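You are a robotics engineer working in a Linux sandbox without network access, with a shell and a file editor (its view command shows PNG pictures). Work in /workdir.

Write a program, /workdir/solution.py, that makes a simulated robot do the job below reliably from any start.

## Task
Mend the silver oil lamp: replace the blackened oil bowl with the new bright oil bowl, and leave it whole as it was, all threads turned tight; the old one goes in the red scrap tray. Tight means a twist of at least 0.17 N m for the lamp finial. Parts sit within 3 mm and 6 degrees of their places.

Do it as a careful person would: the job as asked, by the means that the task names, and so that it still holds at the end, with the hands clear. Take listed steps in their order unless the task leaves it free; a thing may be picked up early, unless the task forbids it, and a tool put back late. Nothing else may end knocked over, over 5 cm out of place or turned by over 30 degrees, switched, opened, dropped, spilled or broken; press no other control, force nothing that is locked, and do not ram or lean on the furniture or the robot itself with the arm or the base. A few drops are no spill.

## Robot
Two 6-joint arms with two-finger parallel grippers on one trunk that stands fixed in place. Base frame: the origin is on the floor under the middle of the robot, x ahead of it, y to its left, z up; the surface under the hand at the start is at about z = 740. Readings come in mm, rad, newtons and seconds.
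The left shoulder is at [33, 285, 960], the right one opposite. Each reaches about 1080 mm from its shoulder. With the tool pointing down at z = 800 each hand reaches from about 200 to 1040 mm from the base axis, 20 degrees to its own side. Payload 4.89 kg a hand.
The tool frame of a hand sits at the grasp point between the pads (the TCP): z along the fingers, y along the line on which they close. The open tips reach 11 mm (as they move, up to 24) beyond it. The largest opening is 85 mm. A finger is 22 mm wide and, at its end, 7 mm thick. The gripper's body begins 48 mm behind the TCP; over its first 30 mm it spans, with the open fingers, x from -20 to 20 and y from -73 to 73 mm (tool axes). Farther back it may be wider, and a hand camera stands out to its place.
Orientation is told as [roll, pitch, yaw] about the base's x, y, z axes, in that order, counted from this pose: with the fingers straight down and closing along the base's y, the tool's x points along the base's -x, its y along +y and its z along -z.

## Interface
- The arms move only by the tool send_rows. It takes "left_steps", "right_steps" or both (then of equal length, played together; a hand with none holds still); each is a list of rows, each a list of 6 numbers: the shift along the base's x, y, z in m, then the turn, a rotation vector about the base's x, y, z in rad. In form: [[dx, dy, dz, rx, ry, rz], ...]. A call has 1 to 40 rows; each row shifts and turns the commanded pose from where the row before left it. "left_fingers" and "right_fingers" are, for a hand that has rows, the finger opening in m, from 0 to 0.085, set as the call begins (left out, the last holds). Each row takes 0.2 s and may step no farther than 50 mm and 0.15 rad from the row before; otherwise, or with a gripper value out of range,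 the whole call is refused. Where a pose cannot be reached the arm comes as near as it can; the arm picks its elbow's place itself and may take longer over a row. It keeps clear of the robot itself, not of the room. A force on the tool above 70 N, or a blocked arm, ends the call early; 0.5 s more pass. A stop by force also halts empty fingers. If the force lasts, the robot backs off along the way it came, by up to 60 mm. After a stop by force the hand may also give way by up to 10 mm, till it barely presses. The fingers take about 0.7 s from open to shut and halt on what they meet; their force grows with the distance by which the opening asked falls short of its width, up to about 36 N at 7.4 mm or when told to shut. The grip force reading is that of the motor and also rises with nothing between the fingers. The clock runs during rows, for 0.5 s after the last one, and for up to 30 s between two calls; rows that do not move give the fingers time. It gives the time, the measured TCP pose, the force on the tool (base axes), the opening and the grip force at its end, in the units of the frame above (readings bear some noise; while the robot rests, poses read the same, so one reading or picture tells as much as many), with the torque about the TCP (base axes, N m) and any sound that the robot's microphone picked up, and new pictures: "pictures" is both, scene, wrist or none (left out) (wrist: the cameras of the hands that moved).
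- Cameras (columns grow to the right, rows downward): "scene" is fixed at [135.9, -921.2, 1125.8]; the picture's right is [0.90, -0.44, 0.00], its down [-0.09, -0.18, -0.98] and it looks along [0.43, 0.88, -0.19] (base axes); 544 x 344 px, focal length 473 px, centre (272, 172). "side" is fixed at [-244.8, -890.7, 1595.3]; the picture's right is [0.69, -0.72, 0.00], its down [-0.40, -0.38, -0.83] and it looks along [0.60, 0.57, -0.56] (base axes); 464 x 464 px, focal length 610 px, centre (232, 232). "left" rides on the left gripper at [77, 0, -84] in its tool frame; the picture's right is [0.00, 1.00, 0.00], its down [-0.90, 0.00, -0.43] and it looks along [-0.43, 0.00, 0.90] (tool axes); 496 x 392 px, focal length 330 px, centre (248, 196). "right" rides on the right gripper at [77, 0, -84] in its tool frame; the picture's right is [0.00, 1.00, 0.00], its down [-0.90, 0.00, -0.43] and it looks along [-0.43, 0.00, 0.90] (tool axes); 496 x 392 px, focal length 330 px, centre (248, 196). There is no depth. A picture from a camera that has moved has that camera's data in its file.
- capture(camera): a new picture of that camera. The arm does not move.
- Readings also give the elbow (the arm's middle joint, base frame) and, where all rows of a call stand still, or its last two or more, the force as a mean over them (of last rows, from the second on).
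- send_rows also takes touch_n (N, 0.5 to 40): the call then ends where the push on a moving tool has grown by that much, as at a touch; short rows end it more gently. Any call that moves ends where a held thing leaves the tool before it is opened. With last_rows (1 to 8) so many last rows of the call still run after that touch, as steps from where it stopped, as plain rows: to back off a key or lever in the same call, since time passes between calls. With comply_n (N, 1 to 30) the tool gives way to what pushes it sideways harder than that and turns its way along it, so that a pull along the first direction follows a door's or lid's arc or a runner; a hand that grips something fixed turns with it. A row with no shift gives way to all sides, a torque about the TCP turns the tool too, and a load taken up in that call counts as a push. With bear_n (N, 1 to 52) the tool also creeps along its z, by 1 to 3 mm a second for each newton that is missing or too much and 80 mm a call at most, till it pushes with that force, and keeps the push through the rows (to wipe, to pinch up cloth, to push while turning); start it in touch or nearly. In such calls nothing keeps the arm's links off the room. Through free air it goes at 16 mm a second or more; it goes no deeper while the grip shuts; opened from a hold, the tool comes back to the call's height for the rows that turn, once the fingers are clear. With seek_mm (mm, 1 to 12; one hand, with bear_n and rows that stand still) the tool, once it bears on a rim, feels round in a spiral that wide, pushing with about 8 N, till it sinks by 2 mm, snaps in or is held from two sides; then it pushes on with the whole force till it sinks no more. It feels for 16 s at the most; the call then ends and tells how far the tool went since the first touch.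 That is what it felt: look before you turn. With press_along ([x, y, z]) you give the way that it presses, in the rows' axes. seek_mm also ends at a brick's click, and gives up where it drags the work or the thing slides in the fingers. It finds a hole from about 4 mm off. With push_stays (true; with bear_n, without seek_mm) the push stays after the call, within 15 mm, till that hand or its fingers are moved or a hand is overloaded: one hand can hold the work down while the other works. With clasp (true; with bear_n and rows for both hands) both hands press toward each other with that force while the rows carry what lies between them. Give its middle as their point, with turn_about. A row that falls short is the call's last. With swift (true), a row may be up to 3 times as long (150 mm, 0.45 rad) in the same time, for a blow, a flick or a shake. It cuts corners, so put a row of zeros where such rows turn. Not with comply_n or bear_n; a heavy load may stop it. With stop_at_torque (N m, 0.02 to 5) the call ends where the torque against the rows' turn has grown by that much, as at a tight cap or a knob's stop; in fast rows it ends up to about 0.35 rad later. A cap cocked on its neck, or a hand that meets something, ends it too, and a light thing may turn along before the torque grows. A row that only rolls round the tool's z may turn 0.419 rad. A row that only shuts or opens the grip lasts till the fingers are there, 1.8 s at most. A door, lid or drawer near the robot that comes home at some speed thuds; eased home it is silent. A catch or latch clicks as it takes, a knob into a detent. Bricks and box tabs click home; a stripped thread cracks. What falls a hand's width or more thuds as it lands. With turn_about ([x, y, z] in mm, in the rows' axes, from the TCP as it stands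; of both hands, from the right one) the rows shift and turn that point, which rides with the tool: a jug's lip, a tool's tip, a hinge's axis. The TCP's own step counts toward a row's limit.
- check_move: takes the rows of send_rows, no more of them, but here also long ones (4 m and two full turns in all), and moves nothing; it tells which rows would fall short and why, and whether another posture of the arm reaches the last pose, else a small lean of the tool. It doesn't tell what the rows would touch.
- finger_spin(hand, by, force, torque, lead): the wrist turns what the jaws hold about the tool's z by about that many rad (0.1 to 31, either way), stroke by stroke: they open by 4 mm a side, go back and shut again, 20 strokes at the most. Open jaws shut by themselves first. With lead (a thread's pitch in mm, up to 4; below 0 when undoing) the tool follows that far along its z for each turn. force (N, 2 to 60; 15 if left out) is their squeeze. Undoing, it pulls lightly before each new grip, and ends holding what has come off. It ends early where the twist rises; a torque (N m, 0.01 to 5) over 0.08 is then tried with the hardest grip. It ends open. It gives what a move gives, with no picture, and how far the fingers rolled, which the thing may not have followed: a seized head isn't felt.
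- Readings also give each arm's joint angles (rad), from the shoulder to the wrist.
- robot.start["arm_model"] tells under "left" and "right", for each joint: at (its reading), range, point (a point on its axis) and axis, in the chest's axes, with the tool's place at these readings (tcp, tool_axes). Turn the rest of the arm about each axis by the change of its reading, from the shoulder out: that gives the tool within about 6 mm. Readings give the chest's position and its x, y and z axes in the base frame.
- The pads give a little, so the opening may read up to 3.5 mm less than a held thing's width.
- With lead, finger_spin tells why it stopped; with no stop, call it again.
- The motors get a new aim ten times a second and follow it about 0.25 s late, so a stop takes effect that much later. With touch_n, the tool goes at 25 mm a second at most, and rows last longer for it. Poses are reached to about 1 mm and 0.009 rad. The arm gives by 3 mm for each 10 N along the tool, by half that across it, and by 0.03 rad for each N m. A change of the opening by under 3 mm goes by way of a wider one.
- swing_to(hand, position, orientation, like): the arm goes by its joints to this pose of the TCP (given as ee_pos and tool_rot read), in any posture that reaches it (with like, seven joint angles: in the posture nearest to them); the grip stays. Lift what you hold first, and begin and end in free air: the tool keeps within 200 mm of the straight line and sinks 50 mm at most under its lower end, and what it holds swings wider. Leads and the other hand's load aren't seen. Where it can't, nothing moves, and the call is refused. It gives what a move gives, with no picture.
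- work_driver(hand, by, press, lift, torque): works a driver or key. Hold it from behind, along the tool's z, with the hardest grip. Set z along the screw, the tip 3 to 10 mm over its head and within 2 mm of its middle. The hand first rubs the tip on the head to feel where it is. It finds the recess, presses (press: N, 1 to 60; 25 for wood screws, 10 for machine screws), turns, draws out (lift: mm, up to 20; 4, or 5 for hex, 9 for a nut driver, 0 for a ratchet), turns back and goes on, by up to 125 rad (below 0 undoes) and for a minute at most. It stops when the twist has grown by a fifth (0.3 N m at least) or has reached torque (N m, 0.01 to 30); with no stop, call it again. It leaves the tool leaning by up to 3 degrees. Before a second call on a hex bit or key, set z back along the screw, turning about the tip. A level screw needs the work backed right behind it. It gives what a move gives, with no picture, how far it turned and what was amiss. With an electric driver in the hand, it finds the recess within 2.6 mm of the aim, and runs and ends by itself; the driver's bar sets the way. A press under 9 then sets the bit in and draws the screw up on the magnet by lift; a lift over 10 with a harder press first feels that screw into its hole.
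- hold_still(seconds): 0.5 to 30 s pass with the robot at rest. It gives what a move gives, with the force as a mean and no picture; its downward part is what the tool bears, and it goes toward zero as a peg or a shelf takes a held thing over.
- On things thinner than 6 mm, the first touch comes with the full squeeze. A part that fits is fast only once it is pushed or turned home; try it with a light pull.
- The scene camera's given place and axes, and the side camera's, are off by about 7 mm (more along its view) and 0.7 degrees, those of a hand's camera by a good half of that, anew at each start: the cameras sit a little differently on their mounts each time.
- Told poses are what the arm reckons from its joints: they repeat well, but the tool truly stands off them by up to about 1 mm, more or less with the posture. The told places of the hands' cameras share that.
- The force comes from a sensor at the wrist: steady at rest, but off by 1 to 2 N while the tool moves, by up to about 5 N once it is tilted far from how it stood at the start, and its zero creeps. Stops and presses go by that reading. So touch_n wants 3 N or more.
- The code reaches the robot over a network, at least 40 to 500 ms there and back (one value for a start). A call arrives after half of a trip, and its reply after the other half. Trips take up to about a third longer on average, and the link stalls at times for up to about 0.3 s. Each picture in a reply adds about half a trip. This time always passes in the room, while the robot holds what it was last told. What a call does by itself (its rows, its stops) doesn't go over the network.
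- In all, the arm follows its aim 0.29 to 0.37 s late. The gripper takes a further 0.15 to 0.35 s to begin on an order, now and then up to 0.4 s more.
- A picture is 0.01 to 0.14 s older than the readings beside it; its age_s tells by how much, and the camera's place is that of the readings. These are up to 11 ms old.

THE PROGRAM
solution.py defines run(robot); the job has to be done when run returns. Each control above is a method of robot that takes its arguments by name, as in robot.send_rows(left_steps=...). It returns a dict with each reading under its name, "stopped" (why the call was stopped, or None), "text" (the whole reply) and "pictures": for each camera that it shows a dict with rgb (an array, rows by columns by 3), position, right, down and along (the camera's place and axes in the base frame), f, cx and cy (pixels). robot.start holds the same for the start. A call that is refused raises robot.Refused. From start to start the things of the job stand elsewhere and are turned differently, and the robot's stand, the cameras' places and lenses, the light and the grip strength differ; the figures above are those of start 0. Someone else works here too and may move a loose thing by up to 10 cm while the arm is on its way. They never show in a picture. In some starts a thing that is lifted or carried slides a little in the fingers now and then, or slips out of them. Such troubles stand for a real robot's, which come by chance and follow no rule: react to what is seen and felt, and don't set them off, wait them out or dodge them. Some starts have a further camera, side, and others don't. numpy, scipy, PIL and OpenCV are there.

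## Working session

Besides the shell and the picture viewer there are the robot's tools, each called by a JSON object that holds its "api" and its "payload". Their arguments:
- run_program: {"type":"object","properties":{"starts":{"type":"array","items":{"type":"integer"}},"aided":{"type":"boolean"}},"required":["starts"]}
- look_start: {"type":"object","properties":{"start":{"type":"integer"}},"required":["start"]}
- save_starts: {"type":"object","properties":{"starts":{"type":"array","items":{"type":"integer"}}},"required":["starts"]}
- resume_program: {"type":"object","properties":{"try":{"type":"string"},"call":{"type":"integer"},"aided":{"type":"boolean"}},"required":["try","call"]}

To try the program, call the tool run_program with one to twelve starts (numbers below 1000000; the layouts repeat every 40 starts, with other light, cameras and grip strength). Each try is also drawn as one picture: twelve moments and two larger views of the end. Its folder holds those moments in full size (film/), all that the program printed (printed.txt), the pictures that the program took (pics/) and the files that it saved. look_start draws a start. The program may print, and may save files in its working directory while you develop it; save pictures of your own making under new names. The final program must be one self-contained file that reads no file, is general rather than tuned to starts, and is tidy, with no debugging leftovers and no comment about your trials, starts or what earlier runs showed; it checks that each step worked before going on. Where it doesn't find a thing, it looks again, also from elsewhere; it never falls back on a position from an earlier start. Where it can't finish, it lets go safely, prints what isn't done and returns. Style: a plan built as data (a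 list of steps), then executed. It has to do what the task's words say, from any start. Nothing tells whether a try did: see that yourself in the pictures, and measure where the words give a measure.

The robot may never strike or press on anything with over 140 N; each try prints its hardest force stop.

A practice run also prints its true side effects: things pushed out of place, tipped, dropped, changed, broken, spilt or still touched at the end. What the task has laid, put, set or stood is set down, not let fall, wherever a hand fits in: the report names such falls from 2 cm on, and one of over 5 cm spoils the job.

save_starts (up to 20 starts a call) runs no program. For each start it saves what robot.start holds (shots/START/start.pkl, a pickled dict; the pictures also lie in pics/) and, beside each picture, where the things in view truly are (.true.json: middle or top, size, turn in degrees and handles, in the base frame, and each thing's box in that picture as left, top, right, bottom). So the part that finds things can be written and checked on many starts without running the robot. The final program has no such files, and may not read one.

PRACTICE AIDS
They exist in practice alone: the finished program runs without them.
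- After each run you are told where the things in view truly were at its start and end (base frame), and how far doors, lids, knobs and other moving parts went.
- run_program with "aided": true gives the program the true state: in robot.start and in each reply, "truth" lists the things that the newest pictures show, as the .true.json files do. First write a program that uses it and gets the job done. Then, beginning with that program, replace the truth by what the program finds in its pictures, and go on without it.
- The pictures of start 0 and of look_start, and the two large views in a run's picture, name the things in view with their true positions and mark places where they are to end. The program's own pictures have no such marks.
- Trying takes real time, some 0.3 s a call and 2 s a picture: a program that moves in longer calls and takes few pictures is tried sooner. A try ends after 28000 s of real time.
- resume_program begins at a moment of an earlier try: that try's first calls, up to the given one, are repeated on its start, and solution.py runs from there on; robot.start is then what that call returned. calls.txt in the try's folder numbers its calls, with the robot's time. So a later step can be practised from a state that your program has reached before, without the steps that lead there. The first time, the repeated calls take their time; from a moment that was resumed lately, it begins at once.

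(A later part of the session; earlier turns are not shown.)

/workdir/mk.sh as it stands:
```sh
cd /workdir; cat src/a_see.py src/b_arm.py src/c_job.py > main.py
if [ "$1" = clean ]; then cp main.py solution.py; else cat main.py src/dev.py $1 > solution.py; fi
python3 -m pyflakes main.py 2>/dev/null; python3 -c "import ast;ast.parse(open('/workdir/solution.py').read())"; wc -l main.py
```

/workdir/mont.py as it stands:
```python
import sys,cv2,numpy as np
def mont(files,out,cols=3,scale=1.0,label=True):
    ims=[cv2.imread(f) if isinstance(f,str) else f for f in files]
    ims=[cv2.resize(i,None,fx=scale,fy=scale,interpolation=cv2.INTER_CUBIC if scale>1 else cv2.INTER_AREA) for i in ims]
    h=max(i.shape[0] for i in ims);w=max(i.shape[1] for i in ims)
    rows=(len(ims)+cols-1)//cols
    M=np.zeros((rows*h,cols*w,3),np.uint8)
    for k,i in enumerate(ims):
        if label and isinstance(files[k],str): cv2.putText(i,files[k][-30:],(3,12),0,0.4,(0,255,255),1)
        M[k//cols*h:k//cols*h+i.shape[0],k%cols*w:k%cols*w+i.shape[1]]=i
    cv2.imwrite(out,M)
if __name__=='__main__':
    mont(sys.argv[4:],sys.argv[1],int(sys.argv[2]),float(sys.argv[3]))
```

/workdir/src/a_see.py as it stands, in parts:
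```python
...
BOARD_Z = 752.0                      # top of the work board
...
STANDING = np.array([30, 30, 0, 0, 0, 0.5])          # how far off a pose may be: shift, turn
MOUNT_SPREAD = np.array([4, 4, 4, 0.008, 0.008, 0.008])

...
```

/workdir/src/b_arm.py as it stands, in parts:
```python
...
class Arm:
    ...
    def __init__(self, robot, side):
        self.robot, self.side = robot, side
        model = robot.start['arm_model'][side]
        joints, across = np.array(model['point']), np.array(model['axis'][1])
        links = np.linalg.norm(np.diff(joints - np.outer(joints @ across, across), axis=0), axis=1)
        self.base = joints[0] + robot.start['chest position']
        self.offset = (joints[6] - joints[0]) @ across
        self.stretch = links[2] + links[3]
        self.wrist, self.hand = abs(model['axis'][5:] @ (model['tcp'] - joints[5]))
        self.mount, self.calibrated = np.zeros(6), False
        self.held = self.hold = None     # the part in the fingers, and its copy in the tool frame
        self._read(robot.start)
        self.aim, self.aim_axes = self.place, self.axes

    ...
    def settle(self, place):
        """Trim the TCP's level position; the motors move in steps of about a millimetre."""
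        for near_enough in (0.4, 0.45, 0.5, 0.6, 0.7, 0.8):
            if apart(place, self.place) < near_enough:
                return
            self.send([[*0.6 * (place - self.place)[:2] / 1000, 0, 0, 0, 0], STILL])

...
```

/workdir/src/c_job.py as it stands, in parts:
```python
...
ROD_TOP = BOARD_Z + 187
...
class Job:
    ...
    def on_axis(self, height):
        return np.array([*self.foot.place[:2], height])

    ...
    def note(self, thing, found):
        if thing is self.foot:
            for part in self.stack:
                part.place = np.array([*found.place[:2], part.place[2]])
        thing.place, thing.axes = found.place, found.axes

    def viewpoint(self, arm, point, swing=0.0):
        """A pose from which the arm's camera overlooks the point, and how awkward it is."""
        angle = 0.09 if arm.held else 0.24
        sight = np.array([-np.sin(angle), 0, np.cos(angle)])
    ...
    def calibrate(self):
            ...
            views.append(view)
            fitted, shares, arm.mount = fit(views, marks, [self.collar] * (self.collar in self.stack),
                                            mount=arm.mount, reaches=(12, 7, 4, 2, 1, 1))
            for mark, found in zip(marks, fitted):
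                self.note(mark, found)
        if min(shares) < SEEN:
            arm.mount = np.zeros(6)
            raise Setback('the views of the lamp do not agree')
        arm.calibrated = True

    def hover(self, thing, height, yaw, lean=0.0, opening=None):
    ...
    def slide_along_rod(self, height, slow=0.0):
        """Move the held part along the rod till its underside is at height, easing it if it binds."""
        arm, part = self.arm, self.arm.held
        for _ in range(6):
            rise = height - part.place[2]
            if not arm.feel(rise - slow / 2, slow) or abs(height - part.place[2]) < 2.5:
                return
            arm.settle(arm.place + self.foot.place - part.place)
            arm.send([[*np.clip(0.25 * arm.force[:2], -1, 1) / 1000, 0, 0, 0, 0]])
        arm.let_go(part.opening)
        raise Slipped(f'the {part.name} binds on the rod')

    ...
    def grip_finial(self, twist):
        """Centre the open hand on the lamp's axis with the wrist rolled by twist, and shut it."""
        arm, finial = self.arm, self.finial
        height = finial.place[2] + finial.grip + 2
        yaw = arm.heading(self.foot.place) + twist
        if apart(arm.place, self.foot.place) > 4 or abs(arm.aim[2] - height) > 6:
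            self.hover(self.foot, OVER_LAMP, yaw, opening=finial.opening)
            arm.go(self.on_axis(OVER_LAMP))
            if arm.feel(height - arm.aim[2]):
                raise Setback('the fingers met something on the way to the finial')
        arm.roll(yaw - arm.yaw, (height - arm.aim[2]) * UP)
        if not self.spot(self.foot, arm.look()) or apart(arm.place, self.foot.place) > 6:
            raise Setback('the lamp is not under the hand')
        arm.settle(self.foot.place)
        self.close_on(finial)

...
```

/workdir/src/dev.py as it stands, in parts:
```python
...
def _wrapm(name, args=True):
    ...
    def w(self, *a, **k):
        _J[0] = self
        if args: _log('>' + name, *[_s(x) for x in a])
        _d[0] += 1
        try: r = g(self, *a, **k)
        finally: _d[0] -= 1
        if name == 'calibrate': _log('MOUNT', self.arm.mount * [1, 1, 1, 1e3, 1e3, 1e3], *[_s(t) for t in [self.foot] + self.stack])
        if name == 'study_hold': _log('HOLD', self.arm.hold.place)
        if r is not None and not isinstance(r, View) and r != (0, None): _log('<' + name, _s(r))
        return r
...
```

```bash
cd /workdir && cut -c1-210 runs/011_start0/log.txt | sed -n '1,66p' ; grep -E "calib |MOUNT" runs/011_start9/log.txt runs/011_start2/log.txt -h | sed -E 's/ y[-0-9.]+ t0.0//g' | cut -c1-200; tail -28 runs/011_start2/log.txt | head -8 | cut -c1-200; grep cpu runs/011*/log.txt
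```

```text
   0.0 >survey
   0.0  >withdraw left
   4.3   #1 l 16 [-173.2  445.3   47.5] 0.80 -> [ 440.2  620.2 1152. ] j7 0.00 F [ 0.2 -0.1 -0.2] Tz -0.01 w 85.2
   8.2  #2 r 15 [-160.5  399.3   49.5] -0.00 fingers=0.085 -> [ 456.8  -94.  1192. ] j7 0.42 F [ 0.  -0.6  0. ] Tz -0.01 w 85.2
   8.2  #3 PIC 0 foot 433,-93,752 y-82 t0; new 640,42,752 y-47 t0; col 433,-93,900 y-82 t0; fin 433,-93,928 y-82 t0; old 433,-93,866 y-82 t0; tray 505,-260,752 y-90 t0;
   8.2  <best_fit (0.55, blackened bowl [437.1 -95.4 866. ] y134.6 t0.0)
   8.2  <best_fit (0.95, bright bowl [639.3  36.7 752. ] y97.8 t0.0)
   8.2  <best_fit (0.57, scrap tray [ 506.7 -261.5  752. ] y90.3 t0.0)
   8.2 >take_aim
   8.2  >calibrate
  11.9   #4 r 10 [ -19.5   -1.4 -128.5] -0.86 fingers=0.06 -> [ 437.5  -95.1 1063.7] j7 1.30 F [-0.1 -0.3  0.4] Tz 0.01 w 60.5
  11.9   #5 PIC 1 foot 433,-93,752 y-82 t0; new 640,42,752 y-47 t0; col 433,-93,900 y-82 t0; fin 433,-93,928 y-82 t0; old 433,-93,866 y-82 t0; tray 505,-260,752 y-90 t0;
  11.9   <best_fit (0.97, lamp [433.5 -96.9 752. ] y90.0 t0.0)
  11.9   calib (lamp [433.2 -97.7 752. ] y90.0 t0.0, blackened bowl [434.8 -97.4 866. ] y134.5 t0.0, finial [435.3 -97.5 928. ] y90.0 t0.0) (1.00, 0.86, 0.82) [ 0.   3.6 -7.6 -0.6 -1.2 -0.6]
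  15.3   #6 r 9 [0. 0. 0.] 3.10 -> [ 437.6  -95.  1063.4] j7 -1.80 F [-0.1 -0.3  0.2] Tz 0.0 w 60.5
  17.1   #7 r 4 [-3.9 -2.3  0. ] 0.00 -> [ 432.9  -97.5 1063.5] j7 -1.80 F [ 0.8 -0.2 -0.2] Tz 0.0 w 60.5
  17.1   #8 PIC 2 foot 433,-93,752 y-82 t0; new 640,42,752 y-47 t0; col 433,-93,900 y-82 t0; fin 433,-93,928 y-82 t0; old 433,-93,866 y-82 t0; tray 505,-260,752 y-90 t0;
  17.1   <best_fit (1.00, lamp [434.9 -87.4 752. ] y90.0 t0.0)
  17.1   calib (lamp [433.9 -92.6 752. ] y90.0 t0.0, blackened bowl [434.2 -92.4 866. ] y134.3 t0.0, finial [433.9 -92.8 928. ] y90.0 t0.0) (1.00, 0.74, 0.78) [ 0.5 -1.8 -9.5 -6.2  6.3  2.9]
  19.7   #9 r 5 [0. 0. 0.] -1.50 -> [ 433.1  -97.6 1063.6] j7 -0.30 F [ 0.  -0.1  0.1] Tz 0.0 w 60.5
  21.5   #10 r 4 [0.7 5.1 0. ] 0.00 -> [ 434.4  -92.2 1063.7] j7 -0.29 F [-0.3 -0.2  0. ] Tz -0.01 w 60.5
  26.9   #11 r 22 [   0.    0. -107.] 0.00 touch_n=4.5 -> [434.3 -92.4 955.8] j7 -0.29 F [ 0.  -0.2  0.2] Tz 0.0 w 60.1
  26.9   #12 PIC 3 foot 433,-93,752 y-82 t0; new 640,42,752 y-47 t0; col 433,-93,900 y-82 t0; fin 433,-93,928 y-82 t0; old 433,-93,866 y-82 t0; tray 505,-260,752 y-90 t0;
  26.9   <best_fit (1.00, lamp [433.6 -92.9 752. ] y90.0 t0.0)
  26.9   calib (lamp [433.8 -92.7 752. ] y90.0 t0.0, blackened bowl [434.1 -92.5 866. ] y134.3 t0.0, finial [434.3 -92.4 928. ] y90.0 t0.0) (1.00, 0.81, 0.76) [ 0.9 -1.2 -7.9 -3.   5.5  1.3]
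  30.3   #13 r 9 [0. 0. 0.] -3.14 -> [434.6 -92.4 955.8] j7 2.85 F [ 0.1 -0.4  0.2] Tz 0.0 w 60.5
  32.1   #14 r 4 [-0.1 -0.1  0. ] 0.00 -> [434.6 -92.4 955.8] j7 2.85 F [ 0.2 -0.3 -0.1] Tz 0.0 w 60.5
  32.1   #15 PIC 4 foot 433,-93,752 y-82 t0; new 640,42,752 y-47 t0; col 433,-93,900 y-82 t0; fin 433,-93,928 y-82 t0; old 433,-93,866 y-82 t0; tray 505,-260,752 y-90 t0;
  32.1   <best_fit (1.00, lamp [434.2 -92.5 752. ] y90.0 t0.0)
  32.1   calib (lamp [434.  -92.6 752. ] y90.0 t0.0, blackened bowl [434.1 -92.5 866. ] y134.2 t0.0, finial [434.2 -92.3 928. ] y90.0 t0.0) (1.00, 0.86, 0.81) [ 1.2 -1.1 -7.8 -3.1  4.2  2.9]
  32.1  MOUNT [ 1.2 -1.1 -7.8 -3.1  4.2  2.9] lamp [434.  -92.6 752. ] y90.0 t0.0 blackened bowl [434.1 -92.5 866. ] y134.2 t0.0 collar [434.  -92.6 900. ] y90.0 t0.0 finial [434.2 -92.3 928. ] y90.0 t0.0
  32.1 >unscrew
  34.3  #16 r 2 [ 0.  0. -2.] 0.00 -> [434.5 -92.4 953.8] j7 2.85 F [-0.1 -0.1  0.2] Tz -0.01 w 60.5
  34.3  #17 PIC 5 foot 433,-93,752 y-82 t0; new 640,42,752 y-47 t0; col 433,-93,900 y-82 t0; fin 433,-93,928 y-82 t0; old 433,-93,866 y-82 t0; tray 505,-260,752 y-90 t0;
  34.3  <best_fit (1.00, lamp [434.2 -92.4 752. ] y90.0 t0.0)
  37.2  #18 r 3 [0. 0. 0.] 0.00 fingers=0.0 -> [434.1 -91.7 953.8] j7 2.85 F [-1.7  1.9  0.3] Tz 0.02 w 24.5
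  38.6  #19 r 2 [ 0.   0.  -2.5] 0.00 -> [434.1 -91.6 953.8] j7 2.85 F [-1.6 -0.1  4.8] Tz 0.02 w 24.5
  45.5  #20 r 30 [0.  0.  0.9] 5.70 -> [435.2 -92.8 954.4] j7 -2.85 F [ 1.  -1.7  7.1] Tz -0.03 w 24.5
  46.9  #21 r 2 [0.  0.  2.5] 0.00 -> [435.2 -92.8 954.4] j7 -2.85 F [ 2.2 -1.6  2. ] Tz 0.0 w 24.5
  48.8  #22 r 2 [0. 0. 0.] 0.00 fingers=0.0366 -> [434.2 -92.4 953.3] j7 -2.85 F [-0.4 -0.3  0. ] Tz 0.0 w 37.2
  53.0  #23 r 16 [0. 0. 0.] -5.70 -> [433.9 -92.6 953.4] j7 2.85 F [ 0.1 -0.5 -0.1] Tz -0.01 w 37.2
  53.0  #24 PIC 6 foot 434,-93,752 y-81 t0; new 640,42,752 y-47 t0; col 434,-93,900 y-81 t0; fin 434,-93,929 y-117 t0; old 434,-93,866 y-81 t0; tray 505,-260,752 y-90 t0;
  53.0  <best_fit (1.00, lamp [434.9 -93.1 752. ] y90.0 t0.0)
  55.0  #25 r 2 [ 0.6 -0.3  0. ] 0.00 -> [434.7 -92.9 953.3] j7 2.85 F [ 0.  -0.4 -0.2] Tz -0.01 w 37.2
  57.0  #26 r 3 [0. 0. 0.] 0.00 fingers=0.0 -> [434.3 -92.4 953.3] j7 2.85 F [-1.7  2.   0.4] Tz 0.0 w 24.5
  58.3  #27 r 2 [ 0.   0.  -2.5] 0.00 -> [434.4 -92.4 953.3] j7 2.85 F [-1.7  0.   5.3] Tz 0.01 w 24.5
  62.5  #28 r 16 [0.  0.  0.9] 5.70 -> [434.8 -92.8 954.4] j7 -2.85 F [-2.3  0.1  4.8] Tz -0.01 w 24.5
  63.9  #29 r 2 [0.  0.  2.5] 0.00 -> [434.8 -92.8 954.4] j7 -2.85 F [-0.1  0.4 -3.1] Tz -0.02 w 24.5
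  65.6  #30 r 2 [0. 0. 0.] 0.00 fingers=0.0366 -> [434.9 -92.9 955.3] j7 -2.85 F [-0.2 -0.2  0. ] Tz -0.01 w 37.2
  69.8  #31 r 16 [0. 0. 0.] -5.70 -> [434.8 -92.9 955.3] j7 2.85 F [-0.1 -0.2 -0.1] Tz -0.01 w 37.2
  69.8  #32 PIC 7 foot 434,-93,752 y-81 t0; new 640,42,752 y-47 t0; col 434,-93,900 y-81 t0; fin 434,-93,930 y-152 t0; old 434,-93,866 y-81 t0; tray 505,-260,752 y-90 t0;
  69.8  <best_fit (1.00, lamp [435.1 -92.9 752. ] y90.0 t0.0)
  72.4  #33 r 3 [0. 0. 0.] 0.00 fingers=0.0 -> [434.7 -92.6 955.2] j7 2.85 F [-0.9  0.8 -0.1] Tz 0.02 w 23.9
  73.8  #34 r 2 [ 0.   0.  -2.5] 0.00 -> [434.7 -92.6 955.2] j7 2.85 F [-1.2 -0.5  4.9] Tz 0.02 w 23.9
  78.0  #35 r 16 [0.  0.  0.9] 5.70 -> [434.9 -93.  956.1] j7 -2.84 F [-1.8  0.2  4.7] Tz -0.03 w 23.9
  79.4  #36 r 2 [0.  0.  2.5] 0.00 -> [434.8 -93.  956.2] j7 -2.84 F [-0.3  0.1 -0.1] Tz -0.02 w 23.9
  80.9  #37 r 2 [0. 0. 0.] 0.00 fingers=0.0366 -> [434.9 -92.8 957.2] j7 -2.84 F [-0.2 -0.1 -0.1] Tz -0.01 w 37.2
  85.0  #38 r 16 [0. 0. 0.] -5.70 -> [435.  -92.7 956.7] j7 2.85 F [0.2 0.2 0.1] Tz -0.02 w 37.2
  85.0  #39 PIC 8 foot 435,-93,752 y-81 t0; new 640,42,752 y-47 t0; col 435,-93,900 y-81 t0; fin 435,-93,931 y173 t0; old 435,-93,866 y-81 t0; tray 505,-260,752 y-90 t0;
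  85.0  <best_fit (1.00, lamp [435.4 -92.9 752. ] y90.0 t0.0)
  87.0  #40 r 2 [ 0.2 -0.1  0. ] 0.00 -> [435.  -92.7 956.7] j7 2.85 F [ 0.3 -0.1  0.4] Tz -0.01 w 37.2
  88.3  #41 r 2 [ 0.2 -0.1  0. ] 0.00 -> [435.  -92.7 956.7] j7 2.85 F [ 0.  -0.1  0.2] Tz -0.02 w 37.2
  90.5  #42 r 3 [0. 0. 0.] 0.00 fingers=0.0 -> [434.9 -92.6 956.8] j7 2.85 F [-0.5  0.2 -0.1] Tz 0.01 w 24.5
  91.9  #43 r 2 [ 0.   0.  -2.5] 0.00 -> [434.9 -92.5 956.8] j7 2.85 F [-1.3 -0.8  5. ] Tz 0.01 w 24.5
  96.1  #44 r 16 [0.  0.  0.9] 5.70 -> [435.  -92.9 957.6] j7 -2.85 F [-1.2 -0.4  4.8] Tz -0.03 w 24.5
  97.5  #45 r 2 [0.  0.  2.5] 0.00 -> [435.  -92.9 957.6] j7 -2.85 F [-0.2 -0.4  0.1] Tz -0.01 w 24.5
  17.8   calib (lamp [805.8  35.8 752. ], blackened bowl [805.3  34.8 866. ], finial [804.8  33.8 928. ]) (1.00, 0.81, 0.78) [ 0.   1.  -2.4 -1.5  0.3  0.1]
  22.3   calib (lamp [803.1  35.8 752. ], blackened bowl [803.4  35.5 866. ], finial [803.5  35.1 928. ]) (1.00, 0.85, 0.71) [-0.5 -1.3 -2.8 -7.4 -4.4 -2. ]
  31.1   calib (lamp [802.9  35.6 752. ], blackened bowl [803.2  35.5 866. ], finial [803.2  35.1 928. ]) (1.00, 0.84, 0.65) [-0.5 -0.2 -0.3 -2.3 -4.  -3.4]
  35.7   calib (lamp [803.1  35.7 752. ], blackened bowl [803.1  35.3 866. ], finial [803.  35. 928.]) (1.00, 0.84, 0.70) [-0.7 -0.4 -0.1 -3.1 -3.2 -3.8]
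  35.7  MOUNT [-0.7 -0.4 -0.1 -3.1 -3.2 -3.8] lamp [803.1  35.7 752. ] blackened bowl [803.1  35.3 866. ] collar [803.1  35.7 900. ] finial [803.  35. 928.]
   9.9   calib (lamp [330.2 -12.3 752. ], blackened bowl [332.5 -12.1 866. ], finial [333.  -12.4 928. ]) (1.00, 0.93, 0.72) [-0.   4.3 -9.2 -2.7 -2.1 -1. ]
  14.1   calib (lamp [330.  -12.3 752. ], blackened bowl [330.5 -11.8 866. ], finial [329.8 -11.7 928. ]) (1.00, 0.83, 0.73) [ -2.4  -1.3  -9.9 -15.7   2.9   2.2]
  22.9   calib (lamp [329.9 -12.4 752. ], blackened bowl [330.4 -12.1 866. ], finial [330.5 -11.8 928. ]) (1.00, 0.73, 0.75) [-1.6  0.7 -7.7 -8.8  0.7  2. ]
  27.3   calib (lamp [330.  -12.3 752. ], blackened bowl [330.2 -12.2 866. ], finial [330.3 -11.9 928. ]) (1.00, 0.79, 0.75) [ -1.4   0.3  -7.7 -10.   -0.2   2.5]
  27.3  MOUNT [ -1.4   0.3  -7.7 -10.   -0.2   2.5] lamp [330.  -12.3 752. ] blackened bowl [330.2 -12.2 866. ] collar [330.  -12.3 900. ] finial [330.3 -11.9 928. ]
 136.8  #76 r 3 [0. 0. 0.] 0.00 fingers=0.0 -> [333.2 -10.1 962.1] j7 2.85 F [ 2.4 -1.7  0.5] Tz 0.01 w 25.0
 138.0  #77 r 2 [ 0.   0.  -2.5] 0.00 -> [333.2 -10.2 962. ] j7 2.85 F [ 2.7 -1.1  7.1] Tz 0.03 w 25.0
 141.9  #78 r 16 [0.  0.  0.9] 5.70 -> [333.1 -10.4 962.9] j7 -2.85 F [ 1.6 -2.5  4.8] Tz 0.01 w 24.6
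 143.1  #79 r 2 [0.  0.  2.5] 0.00 -> [333.  -10.2 962.9] j7 -2.85 F [ 2.6 -2.2  0.6] Tz 0.0 w 24.6
 143.1  >finial_holds
 144.4   #80 r 3 [0.  0.  3.5] 0.00 touch_n=4 -> [333.2 -10.  965.6] j7 -2.85 F [ 1.3 -2.6 -1.6] Tz 0.0 w 24.6
 146.0   #81 r 4 [ 0.   0.  -3.5] -0.00 -> [333.1 -10.2 963.7] j7 -2.85 F [ 1.8 -2.6 -0.2] Tz 0.01 w 24.6
 146.0 PRINT Traceback (most recent call last):
runs/011_start0/log.txt: 153.5 cpu 2.268110658
runs/011_start2/log.txt: 146.0 cpu 2.166032239
runs/011_start9/log.txt: 146.9 cpu 2.25695305
```

```bash
cd /workdir && cat > ed.py <<'EOF'
def ed(f,*pairs):
    s=open('/workdir/src/'+f).read()
    for a,b in zip(pairs[::2],pairs[1::2]):
        assert s.count(a)==1,(s.count(a),a)
        s=s.replace(a,b)
    open('/workdir/src/'+f,'w').write(s)
def between(f,a,b,new):
    s=open('/workdir/src/'+f).read()
    assert s.count(a)==1,(s.count(a),a)
    i=s.index(a);j=s.index(b,i+1)
    open('/workdir/src/'+f,'w').write(s[:i]+new+s[j:])
EOF
python3 - <<'EOF'
from ed import *
ed('dev.py',"and r != (0, None)","and not (isinstance(r, tuple) and r[1] is None)")
ed('a_see.py',"[4, 4, 4, 0.008, 0.008, 0.008]","[3, 3, 6, 0.008, 0.008, 0.008]")
ed('b_arm.py',"        self.held = self.hold","        self.slant = np.zeros(2)         # how an upright line seems to lean to this arm\n        self.held = self.hold")
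ed('c_job.py',"        return np.array([*self.foot.place[:2], height])","        return np.array([*self.foot.place[:2] + self.arm.slant * (height - BOARD_Z), height])",
"""        if thing is self.foot:
            for part in self.stack:
                part.place = np.array([*found.place[:2], part.place[2]])
        thing.place, thing.axes = found.place, found.axes
""","""        thing.place, thing.axes = found.place, found.axes
        if thing is self.foot:
            for part in self.stack:
                part.place = self.on_axis(part.place[2])
""",
"        arm.calibrated = True\n","""        if self.finial in marks:
            arm.slant = 0.8 * (self.finial.place - self.foot.place)[:2] / (ROD_TOP - BOARD_Z)
        arm.calibrated = True
""",
"""            arm.settle(arm.place + self.foot.place - part.place)
            arm.send""","""            arm.settle(arm.place + self.on_axis(part.place[2]) - part.place)
            arm.send""",
"arm.settle(arm.place + self.foot.place - part.place)","arm.settle(arm.place + self.on_axis(ROD_TOP) - part.place)",
"        arm.settle(self.foot.place)\n","        arm.settle(finial.place)\n")
EOF
sh mk.sh
```

```text
1122 main.py
```

{"api": "run_program", "payload": {"starts": [0,9,2,1,4,5], "aided": true}}

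```text
start 0: the program ran to its end; ended at 375 s after 182 calls; force stops 0; side effects: none; picture: runs/012_start0/film.png
truly, at the start (base frame, mm): lamp foot middle [433.0, -93.0, 846.0], turned -82.0 degrees; lamp stem middle [433.0, -93.0, 825.0], turned -82.0 degrees; bright oil bowl middle [640.0, 42.0, 769.0], turned -47.0 degrees; fluted lamp collar middle [433.0, -93.0, 914.0], turned -82.0 degrees; lamp finial middle [433.0, -93.0, 949.0], turned -82.0 degrees; blackened oil bowl middle [433.0, -93.0, 883.0], turned -82.0 degrees; scrap tray top [505.0, -260.0, 756.0], turned -90.0 degrees; blue work t-shirt middle [699.0, 340.0, 790.0], its own corners (two of the hem, then the upper outer ends) [[656.0, 241.0, 746.0], [675.0, 274.0, 745.0], [739.0, 244.0, 774.0], [724.0, 244.0, 748.0]], the middle of its top edge [720.0, 399.0, 822.0], 13% lying open; folded blue t-shirt middle [745.0, -586.0, 769.0], turned -90.0 degrees; folded blue t-shirt middle [759.0, -584.0, 749.0], turned -91.0 degrees; washing basket middle [785.0, 344.0, 770.0], turned -90.0 degrees
truly, at the end (base frame, mm): lamp foot middle [437.0, -95.0, 846.0], turned -77.0 degrees; lamp stem middle [437.0, -95.0, 825.0], turned -77.0 degrees; bright oil bowl middle [640.0, 42.0, 769.0], turned -47.0 degrees; fluted lamp collar middle [437.0, -95.0, 914.0], turned -77.0 degrees; lamp finial middle [434.0, 7.0, 762.0], turned -103.0 degrees; blackened oil bowl middle [437.0, -95.0, 883.0], turned -77.0 degrees; scrap tray top [505.0, -260.0, 756.0], turned -90.0 degrees
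174 Setback: the finial slipped out of the fingers.
207 Setback: the finial does not show from close by.
241 Setback: the finial does not show from close by.
274 Setback: the finial does not show from close by.
307 Setback: the finial does not show from close by.
341 Setback: the finial does not show from close by.
374 Setback: the finial does not show from close by.
374 Stopped: the finial does not show from close by.
374 Not done: stand the finial on the board; stand the collar on the board; lay the blackened bowl in the scrap tray; put the bright bowl on the rod; put the collar back on the rod; put the finial back on the rod; screw the finial tight; check the lamp and take the hands away.
374 The hand could not be cleared: 0.0852 is not a number from 0 to 0.085.

start 9: the program ran to its end; ended at 398 s after 203 calls; force stops 0; side effects: none; picture: runs/012_start9/film.png
truly, at the start (base frame, mm): lamp foot middle [803.0, 35.0, 846.0], turned -34.0 degrees; lamp stem middle [803.0, 35.0, 825.0], turned -34.0 degrees; bright oil bowl middle [926.0, 175.0, 769.0], turned -5.0 degrees; fluted lamp collar middle [803.0, 35.0, 914.0], turned -34.0 degrees; lamp finial middle [803.0, 35.0, 949.0], turned -34.0 degrees; blackened oil bowl middle [803.0, 35.0, 883.0], turned -34.0 degrees; scrap tray top [1001.0, -74.0, 756.0], turned -45.0 degrees; blue work t-shirt middle [713.0, 487.0, 790.0], its own corners (two of the hem, then the upper outer ends) [[753.0, 387.0, 746.0], [743.0, 423.0, 745.0], [810.0, 447.0, 774.0], [799.0, 437.0, 748.0]], the middle of its top edge [687.0, 544.0, 822.0], 13% lying open
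truly, at the end (base frame, mm): lamp foot middle [803.0, 34.0, 846.0], turned -33.0 degrees; lamp stem middle [803.0, 34.0, 825.0], turned -33.0 degrees; bright oil bowl middle [803.0, 34.0, 883.0], turned -34.0 degrees; fluted lamp collar middle [803.0, 34.0, 914.0], turned -25.0 degrees; lamp finial middle [682.0, 129.0, 773.0], turned -66.0 degrees; blackened oil bowl middle [1000.0, -73.0, 773.0], turned -42.0 degrees; scrap tray top [1001.0, -74.0, 756.0], turned -45.0 degrees; blue work board middle [895.0, 46.0, 746.0], turned -45.0 degrees; red scrap tray middle [1001.0, -74.0, 764.0], turned -45.0 degrees
397 Stopped: the collar is nowhere to be seen standing.
397 Not done: put the collar back on the rod; put the finial back on the rod; screw the finial tight; check the lamp and take the hands away.
397 The hand could not be cleared: 0.0853 is not a number from 0 to 0.085.

start 2: the program ran to its end; ended at 803 s after 504 calls; force stops 0; side effects: none; picture: runs/012_start2/film.png
truly, at the start (base frame, mm): lamp foot middle [330.0, -13.0, 846.0], turned -75.0 degrees; lamp stem middle [330.0, -13.0, 825.0], turned -75.0 degrees; bright oil bowl middle [465.0, -62.0, 769.0], turned 9.0 degrees; fluted lamp collar middle [330.0, -13.0, 914.0], turned -75.0 degrees; lamp finial middle [330.0, -13.0, 949.0], turned -75.0 degrees; blackened oil bowl middle [330.0, -13.0, 883.0], turned -75.0 degrees; scrap tray top [405.0, -210.0, 756.0], turned -90.0 degrees
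truly, at the end (base frame, mm): lamp foot middle [334.0, -9.0, 846.0], turned -68.0 degrees; lamp stem middle [334.0, -9.0, 825.0], turned -68.0 degrees; bright oil bowl middle [334.0, -9.0, 883.0], turned 4.0 degrees; fluted lamp collar middle [334.0, -9.0, 914.0], turned -11.0 degrees; lamp finial middle [322.0, 141.0, 773.0], turned -108.0 degrees; blackened oil bowl middle [405.0, -210.0, 773.0], turned -96.0 degrees; scrap tray top [405.0, -210.0, 756.0], turned -90.0 degrees; folded blue t-shirt middle [645.0, -536.0, 769.0], turned -90.0 degrees
269 Setback: the collar is not between the fingers.
320 Setback: the collar does not show on its seat.
415 Setback: the collar does not show from close by.
510 Setback: the collar does not show from close by.
606 Setback: the collar does not show from close by.
701 Setback: the collar does not show from close by.
796 Setback: the collar does not show from close by.
796 Stopped: the collar does not show from close by.
796 Not done: put the collar back on the rod; put the finial back on the rod; screw the finial tight; check the lamp and take the hands away.

start 1: the program ran to its end; ended at 388 s after 203 calls; force stops 0; side effects: none; picture: runs/012_start1/film.png
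truly, at the start (base frame, mm): lamp foot middle [428.0, -153.0, 846.0], turned -66.0 degrees; lamp stem middle [428.0, -153.0, 825.0], turned -66.0 degrees; bright oil bowl middle [517.0, -2.0, 769.0], turned -29.0 degrees; fluted lamp collar middle [428.0, -153.0, 914.0], turned -66.0 degrees; lamp finial middle [428.0, -153.0, 949.0], turned -66.0 degrees; blackened oil bowl middle [428.0, -153.0, 883.0], turned -66.0 degrees; scrap tray top [505.0, -310.0, 756.0], turned -90.0 degrees; red scrap tray middle [505.0, -310.0, 764.0], turned -90.0 degrees; blue work board middle [515.0, -150.0, 746.0], turned -90.0 degrees
truly, at the end (base frame, mm): lamp foot middle [433.0, -150.0, 846.0], turned -57.0 degrees; lamp stem middle [433.0, -149.0, 825.0], turned -58.0 degrees; bright oil bowl middle [433.0, -149.0, 883.0], turned -61.0 degrees; fluted lamp collar middle [433.0, -149.0, 914.0], turned -31.0 degrees; lamp finial middle [585.0, -131.0, 773.0], turned -72.0 degrees; blackened oil bowl middle [505.0, -309.0, 773.0], turned -85.0 degrees; scrap tray top [505.0, -309.0, 756.0], turned -90.0 degrees
266 Setback: the bright bowl does not show on its seat.
384 Stopped: the collar is nowhere to be seen standing.
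384 Not done: put the collar back on the rod; put the finial back on the rod; screw the finial tight; check the lamp and take the hands away.

start 4: the program ran to its end; ended at 555 s after 304 calls; force stops 0; side effects: none; picture: runs/012_start4/film.png
truly, at the start (base frame, mm): lamp foot middle [364.0, 85.0, 846.0], turned -90.0 degrees; lamp stem middle [364.0, 85.0, 825.0], turned -90.0 degrees; bright oil bowl middle [533.0, 78.0, 769.0], turned -93.0 degrees; fluted lamp collar middle [364.0, 85.0, 914.0], turned -90.0 degrees; lamp finial middle [364.0, 85.0, 949.0], turned -90.0 degrees; blackened oil bowl middle [364.0, 85.0, 883.0], turned -90.0 degrees; scrap tray top [419.0, -81.0, 756.0], turned 134.0 degrees; red scrap tray middle [419.0, -81.0, 764.0], turned 134.0 degrees; blue work t-shirt middle [599.0, 440.0, 790.0], its own corners (two of the hem, then the upper outer ends) [[556.0, 341.0, 746.0], [575.0, 374.0, 745.0], [639.0, 344.0, 774.0], [624.0, 344.0, 748.0]], the middle of its top edge [620.0, 499.0, 822.0], 13% lying open; blue work board middle [415.0, 0.0, 746.0], turned -90.0 degrees; lamp leaflet middle [757.0, -44.0, 873.0], turned -100.0 degrees
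truly, at the end (base frame, mm): lamp foot middle [364.0, 85.0, 846.0], turned -90.0 degrees; lamp stem middle [364.0, 85.0, 825.0], turned -90.0 degrees; bright oil bowl middle [364.0, 85.0, 883.0], turned -89.0 degrees; fluted lamp collar middle [365.0, 85.0, 914.0], turned -69.0 degrees; lamp finial middle [330.0, 230.0, 773.0], turned -109.0 degrees; blackened oil bowl middle [419.0, -81.0, 773.0], turned -96.0 degrees; scrap tray top [419.0, -81.0, 756.0], turned 134.0 degrees; red scrap tray middle [419.0, -81.0, 764.0], turned 134.0 degrees; blue work board middle [415.0, 0.0, 746.0], turned -90.0 degrees
293 Setback: the collar does not show on its seat.
337 Setback: the collar does not show from close by.
380 Setback: the collar does not show from close by.
424 Setback: the collar does not show from close by.
467 Setback: the collar does not show from close by.
511 Setback: the collar does not show from close by.
554 Setback: the collar does not show from close by.
554 Stopped: the collar does not show from close by.
554 Not done: put the collar back on the rod; put the finial back on the rod; screw the finial tight; check the lamp and take the hands away.
554 The hand could not be cleared: 0.0851 is not a number from 0 to 0.085.

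start 5: the program ran to its end; ended at 428 s after 227 calls; force stops 0; side effects: none; picture: runs/012_start5/film.png
truly, at the start (base frame, mm): lamp foot middle [388.0, -52.0, 846.0], turned -95.0 degrees; lamp stem middle [388.0, -52.0, 825.0], turned -95.0 degrees; bright oil bowl middle [525.0, 21.0, 769.0], turned -72.0 degrees; fluted lamp collar middle [388.0, -52.0, 914.0], turned -95.0 degrees; lamp finial middle [388.0, -52.0, 949.0], turned -95.0 degrees; blackened oil bowl middle [388.0, -52.0, 883.0], turned -95.0 degrees; scrap tray top [405.0, -210.0, 756.0], turned -90.0 degrees; lamp leaflet middle [749.0, 40.0, 873.0], turned -82.0 degrees; blue work t-shirt middle [599.0, 390.0, 790.0], its own corners (two of the hem, then the upper outer ends) [[556.0, 291.0, 746.0], [575.0, 324.0, 745.0], [639.0, 294.0, 774.0], [624.0, 294.0, 748.0]], the middle of its top edge [620.0, 449.0, 822.0], 13% lying open
truly, at the end (base frame, mm): lamp foot middle [390.0, -55.0, 846.0], turned -92.0 degrees; lamp stem middle [390.0, -55.0, 825.0], turned -92.0 degrees; bright oil bowl middle [391.0, -54.0, 883.0], turned -93.0 degrees; fluted lamp collar middle [390.0, -54.0, 914.0], turned -82.0 degrees; lamp finial middle [338.0, 87.0, 773.0], turned -116.0 degrees; blackened oil bowl middle [406.0, -210.0, 773.0], turned -115.0 degrees; scrap tray top [405.0, -210.0, 756.0], turned -90.0 degrees; red scrap tray middle [405.0, -210.0, 764.0], turned -90.0 degrees
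304 Setback: the collar does not show on its seat.
349 Setback: the collar does not show from close by.
428 Stopped: the collar is nowhere to be seen standing.
428 Not done: put the collar back on the rod; put the finial back on the rod; screw the finial tight; check the lamp and take the hands away.
428 The hand could not be cleared: 0.0851 is not a number from 0 to 0.085.
```

```bash
cd /workdir && grep -n -A42 ">finial_holds" runs/012_start0/log.txt | cut -d- -f2- | cut -c1-220 | head -44; python3 mont.py v/a.png 3 1 $(ls runs/012_start0/pics/*right.png | sed -n '13,18p')
```

```text
102: 158.1  >finial_holds
 159.6   #78 r 3 [0.  0.  3.5] 0.00 touch_n=4 -> [438.3 -94.1 966.5] j7 -2.85 F [-0.3 -0.5 -0.7] Tz -0.02 w 24.5
 161.3   #79 r 4 [ 0.   0.  -3.5] -0.00 -> [437.9 -94.  962.9] j7 -2.85 F [-0.4 -0.6 -0.3] Tz -0.01 w 24.5
 161.3  <finial_holds False
 161.3 >carry finial to_board
 163.3  #80 r 5 [ 0.   0.  21.7] 0.00 touch_n=4.5 -> [437.8 -94.  984.5] j7 -2.85 F [-0.1 -0.3 -0.8] Tz -0.03 w 24.5
 163.3  >to_board
 166.8   #81 r 23 [ -19.7  150.  -116. ] -2.59 -> [420.2  31.3 970. ] j7 -1.17 F [-0.2 -0.3  0. ] Tz -0.02 w 0.0 heard: thud stopped in row 14 (right hand): the held thing left the tool; the commanded pose is now the mea
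 166.8  >recover finial [420.3  30.9 942.4] y-26.4 t0.4
 168.8   #82 r 2 [0. 0. 0.] 0.00 fingers=0.0426 -> [420.5  31.4 969.7] j7 -1.17 F [-0.9 -0.4 -0.1] Tz -0.01 w 42.5
 168.8   #83 PIC 12 foot 437,-95,752 y-77 t0; new 640,42,752 y-47 t0; col 437,-95,900 y-77 t0; fin 434,7,743 y-103 t101; old 437,-95,866 y-77 t0; tray 505,-260,752 y-90 t0;
 168.8   <best_fit (0.06, finial [434.9  13.7 752. ] y-26.4 t0.0)
 168.8   <best_fit (0.36, finial [424.9  10.8 752. ] y90.0 t0.0)
 168.8   >search finial [420.3  30.9 752. ] y-26.4 t0.0
 174.0    #84 r 18 [-51.3  -0.4 222.5] -1.83 fingers=0.085 -> [ 369.5   31.2 1192.5] j7 0.72 F [ 0.2 -0.2 -0.2] Tz -0.01 w 85.2
 174.0    #85 PIC 13 foot 437,-95,752 y-77 t0; new 640,42,752 y-47 t0; col 437,-95,900 y-77 t0; fin 434,7,743 y-103 t101; old 437,-95,866 y-77 t0; tray 505,-260,752 y-90 t0;
 174.0    <best_fit (0.69, finial [424.3  10.1 752. ] y90.0 t0.0)
 174.0 PRINT Setback: the finial slipped out of the fingers.
 174.0 >carry finial to_board
 174.0  >pick finial [424.3  10.1 752. ] y90.0 t0.0 None
 178.2   #86 r 13 [  55.4  -20.8 -335.5] -0.87 fingers=0.0426 -> [425.4  10.2 857.1] j7 1.50 F [-0.2 -0.1  0.1] Tz 0.0 w 42.5
 178.2   #87 PIC 14 foot 437,-95,752 y-77 t0; new 640,42,752 y-47 t0; col 437,-95,900 y-77 t0; fin 434,7,743 y-103 t101; old 437,-95,866 y-77 t0; tray 505,-260,752 y-90 t0;
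 178.2   <best_fit (0.32, finial [424.7   9.9 752. ] y90.0 t0.0)
 178.2   <best_fit (0.33, finial [424.7   9.8 752. ] y90.0 t0.0)
 178.2   >search finial [424.3  10.1 752. ] y90.0 t0.0
 182.3    #88 r 13 [-51.4   0.  335.5] 0.87 fingers=0.085 -> [ 373.6   10.1 1192.5] j7 0.69 F [ 0.   0.  -0.5] Tz -0.01 w 85.2
 182.3    #89 PIC 15 foot 437,-95,752 y-77 t0; new 640,42,752 y-47 t0; col 437,-95,900 y-77 t0; fin 434,7,743 y-103 t101; old 437,-95,866 y-77 t0; tray 505,-260,752 y-90 t0;
 182.3    <best_fit (0.61, finial [424.3  10.4 752. ] y90.0 t0.0)
 186.5   #90 r 13 [  51.3    0.3 -335.5] -0.87 fingers=0.0426 -> [425.2  10.2 857.2] j7 1.50 F [-0.2  0.1  0.4] Tz 0.0 w 42.5
 186.5   #91 PIC 16 foot 437,-95,752 y-77 t0; new 640,42,752 y-47 t0; col 437,-95,900 y-77 t0; fin 434,7,743 y-103 t101; old 437,-95,866 y-77 t0; tray 505,-260,752 y-90 t0;
 186.5   <best_fit (0.34, finial [424.7  10.2 752. ] y90.0 t0.0)
 186.5   <best_fit (0.35, finial [424.7  10.3 752. ] y90.0 t0.0)
 186.5   >search finial [424.3  10.4 752. ] y90.0 t0.0
 190.7    #92 r 13 [-51.4   0.  335.5] 0.87 fingers=0.085 -> [ 373.5   10.2 1192.6] j7 0.69 F [ 0.2 -0.1 -0.2] Tz -0.01 w 85.2
 190.7    #93 PIC 17 foot 437,-95,752 y-77 t0; new 640,42,752 y-47 t0; col 437,-95,900 y-77 t0; fin 434,7,743 y-103 t101; old 437,-95,866 y-77 t0; tray 505,-260,752 y-90 t0;
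 190.7    <best_fit (0.66, finial [424.4  10.9 752. ] y90.0 t0.0)
 194.8   #94 r 13 [  51.5    0.5 -335.5] -0.87 fingers=0.0426 -> [425.2  11.2 857.3] j7 1.50 F [-0.4 -0.2  0.2] Tz -0.01 w 42.5
 194.8   #95 PIC 18 foot 437,-95,752 y-77 t0; new 640,42,752 y-47 t0; col 437,-95,900 y-77 t0; fin 434,7,743 y-103 t101; old 437,-95,866 y-77 t0; tray 505,-260,752 y-90 t0;
 194.8   <best_fit (0.32, finial [424.5   9.8 752. ] y90.0 t0.0)
 194.8   <best_fit (0.32, finial [424.4   9.7 752. ] y90.0 t0.0)
 194.8   >search finial [424.4  10.9 752. ] y90.0 t0.0
 199.1    #96 r 13 [-51.4   0.  335.5] 0.87 fingers=0.085 -> [ 373.6   11.1 1193. ] j7 0.69 F [-0.1 -0.4 -0.1] Tz 0.0 w 85.2
 199.1    #97 PIC 19 foot 437,-95,752 y-77 t0; new 640,42,752 y-47 t0; col 437,-95,900 y-77 t0; fin 434,7,743 y-103 t101; old 437,-95,866 y-77 t0; tray 505,-260,752 y-90 t0;
```

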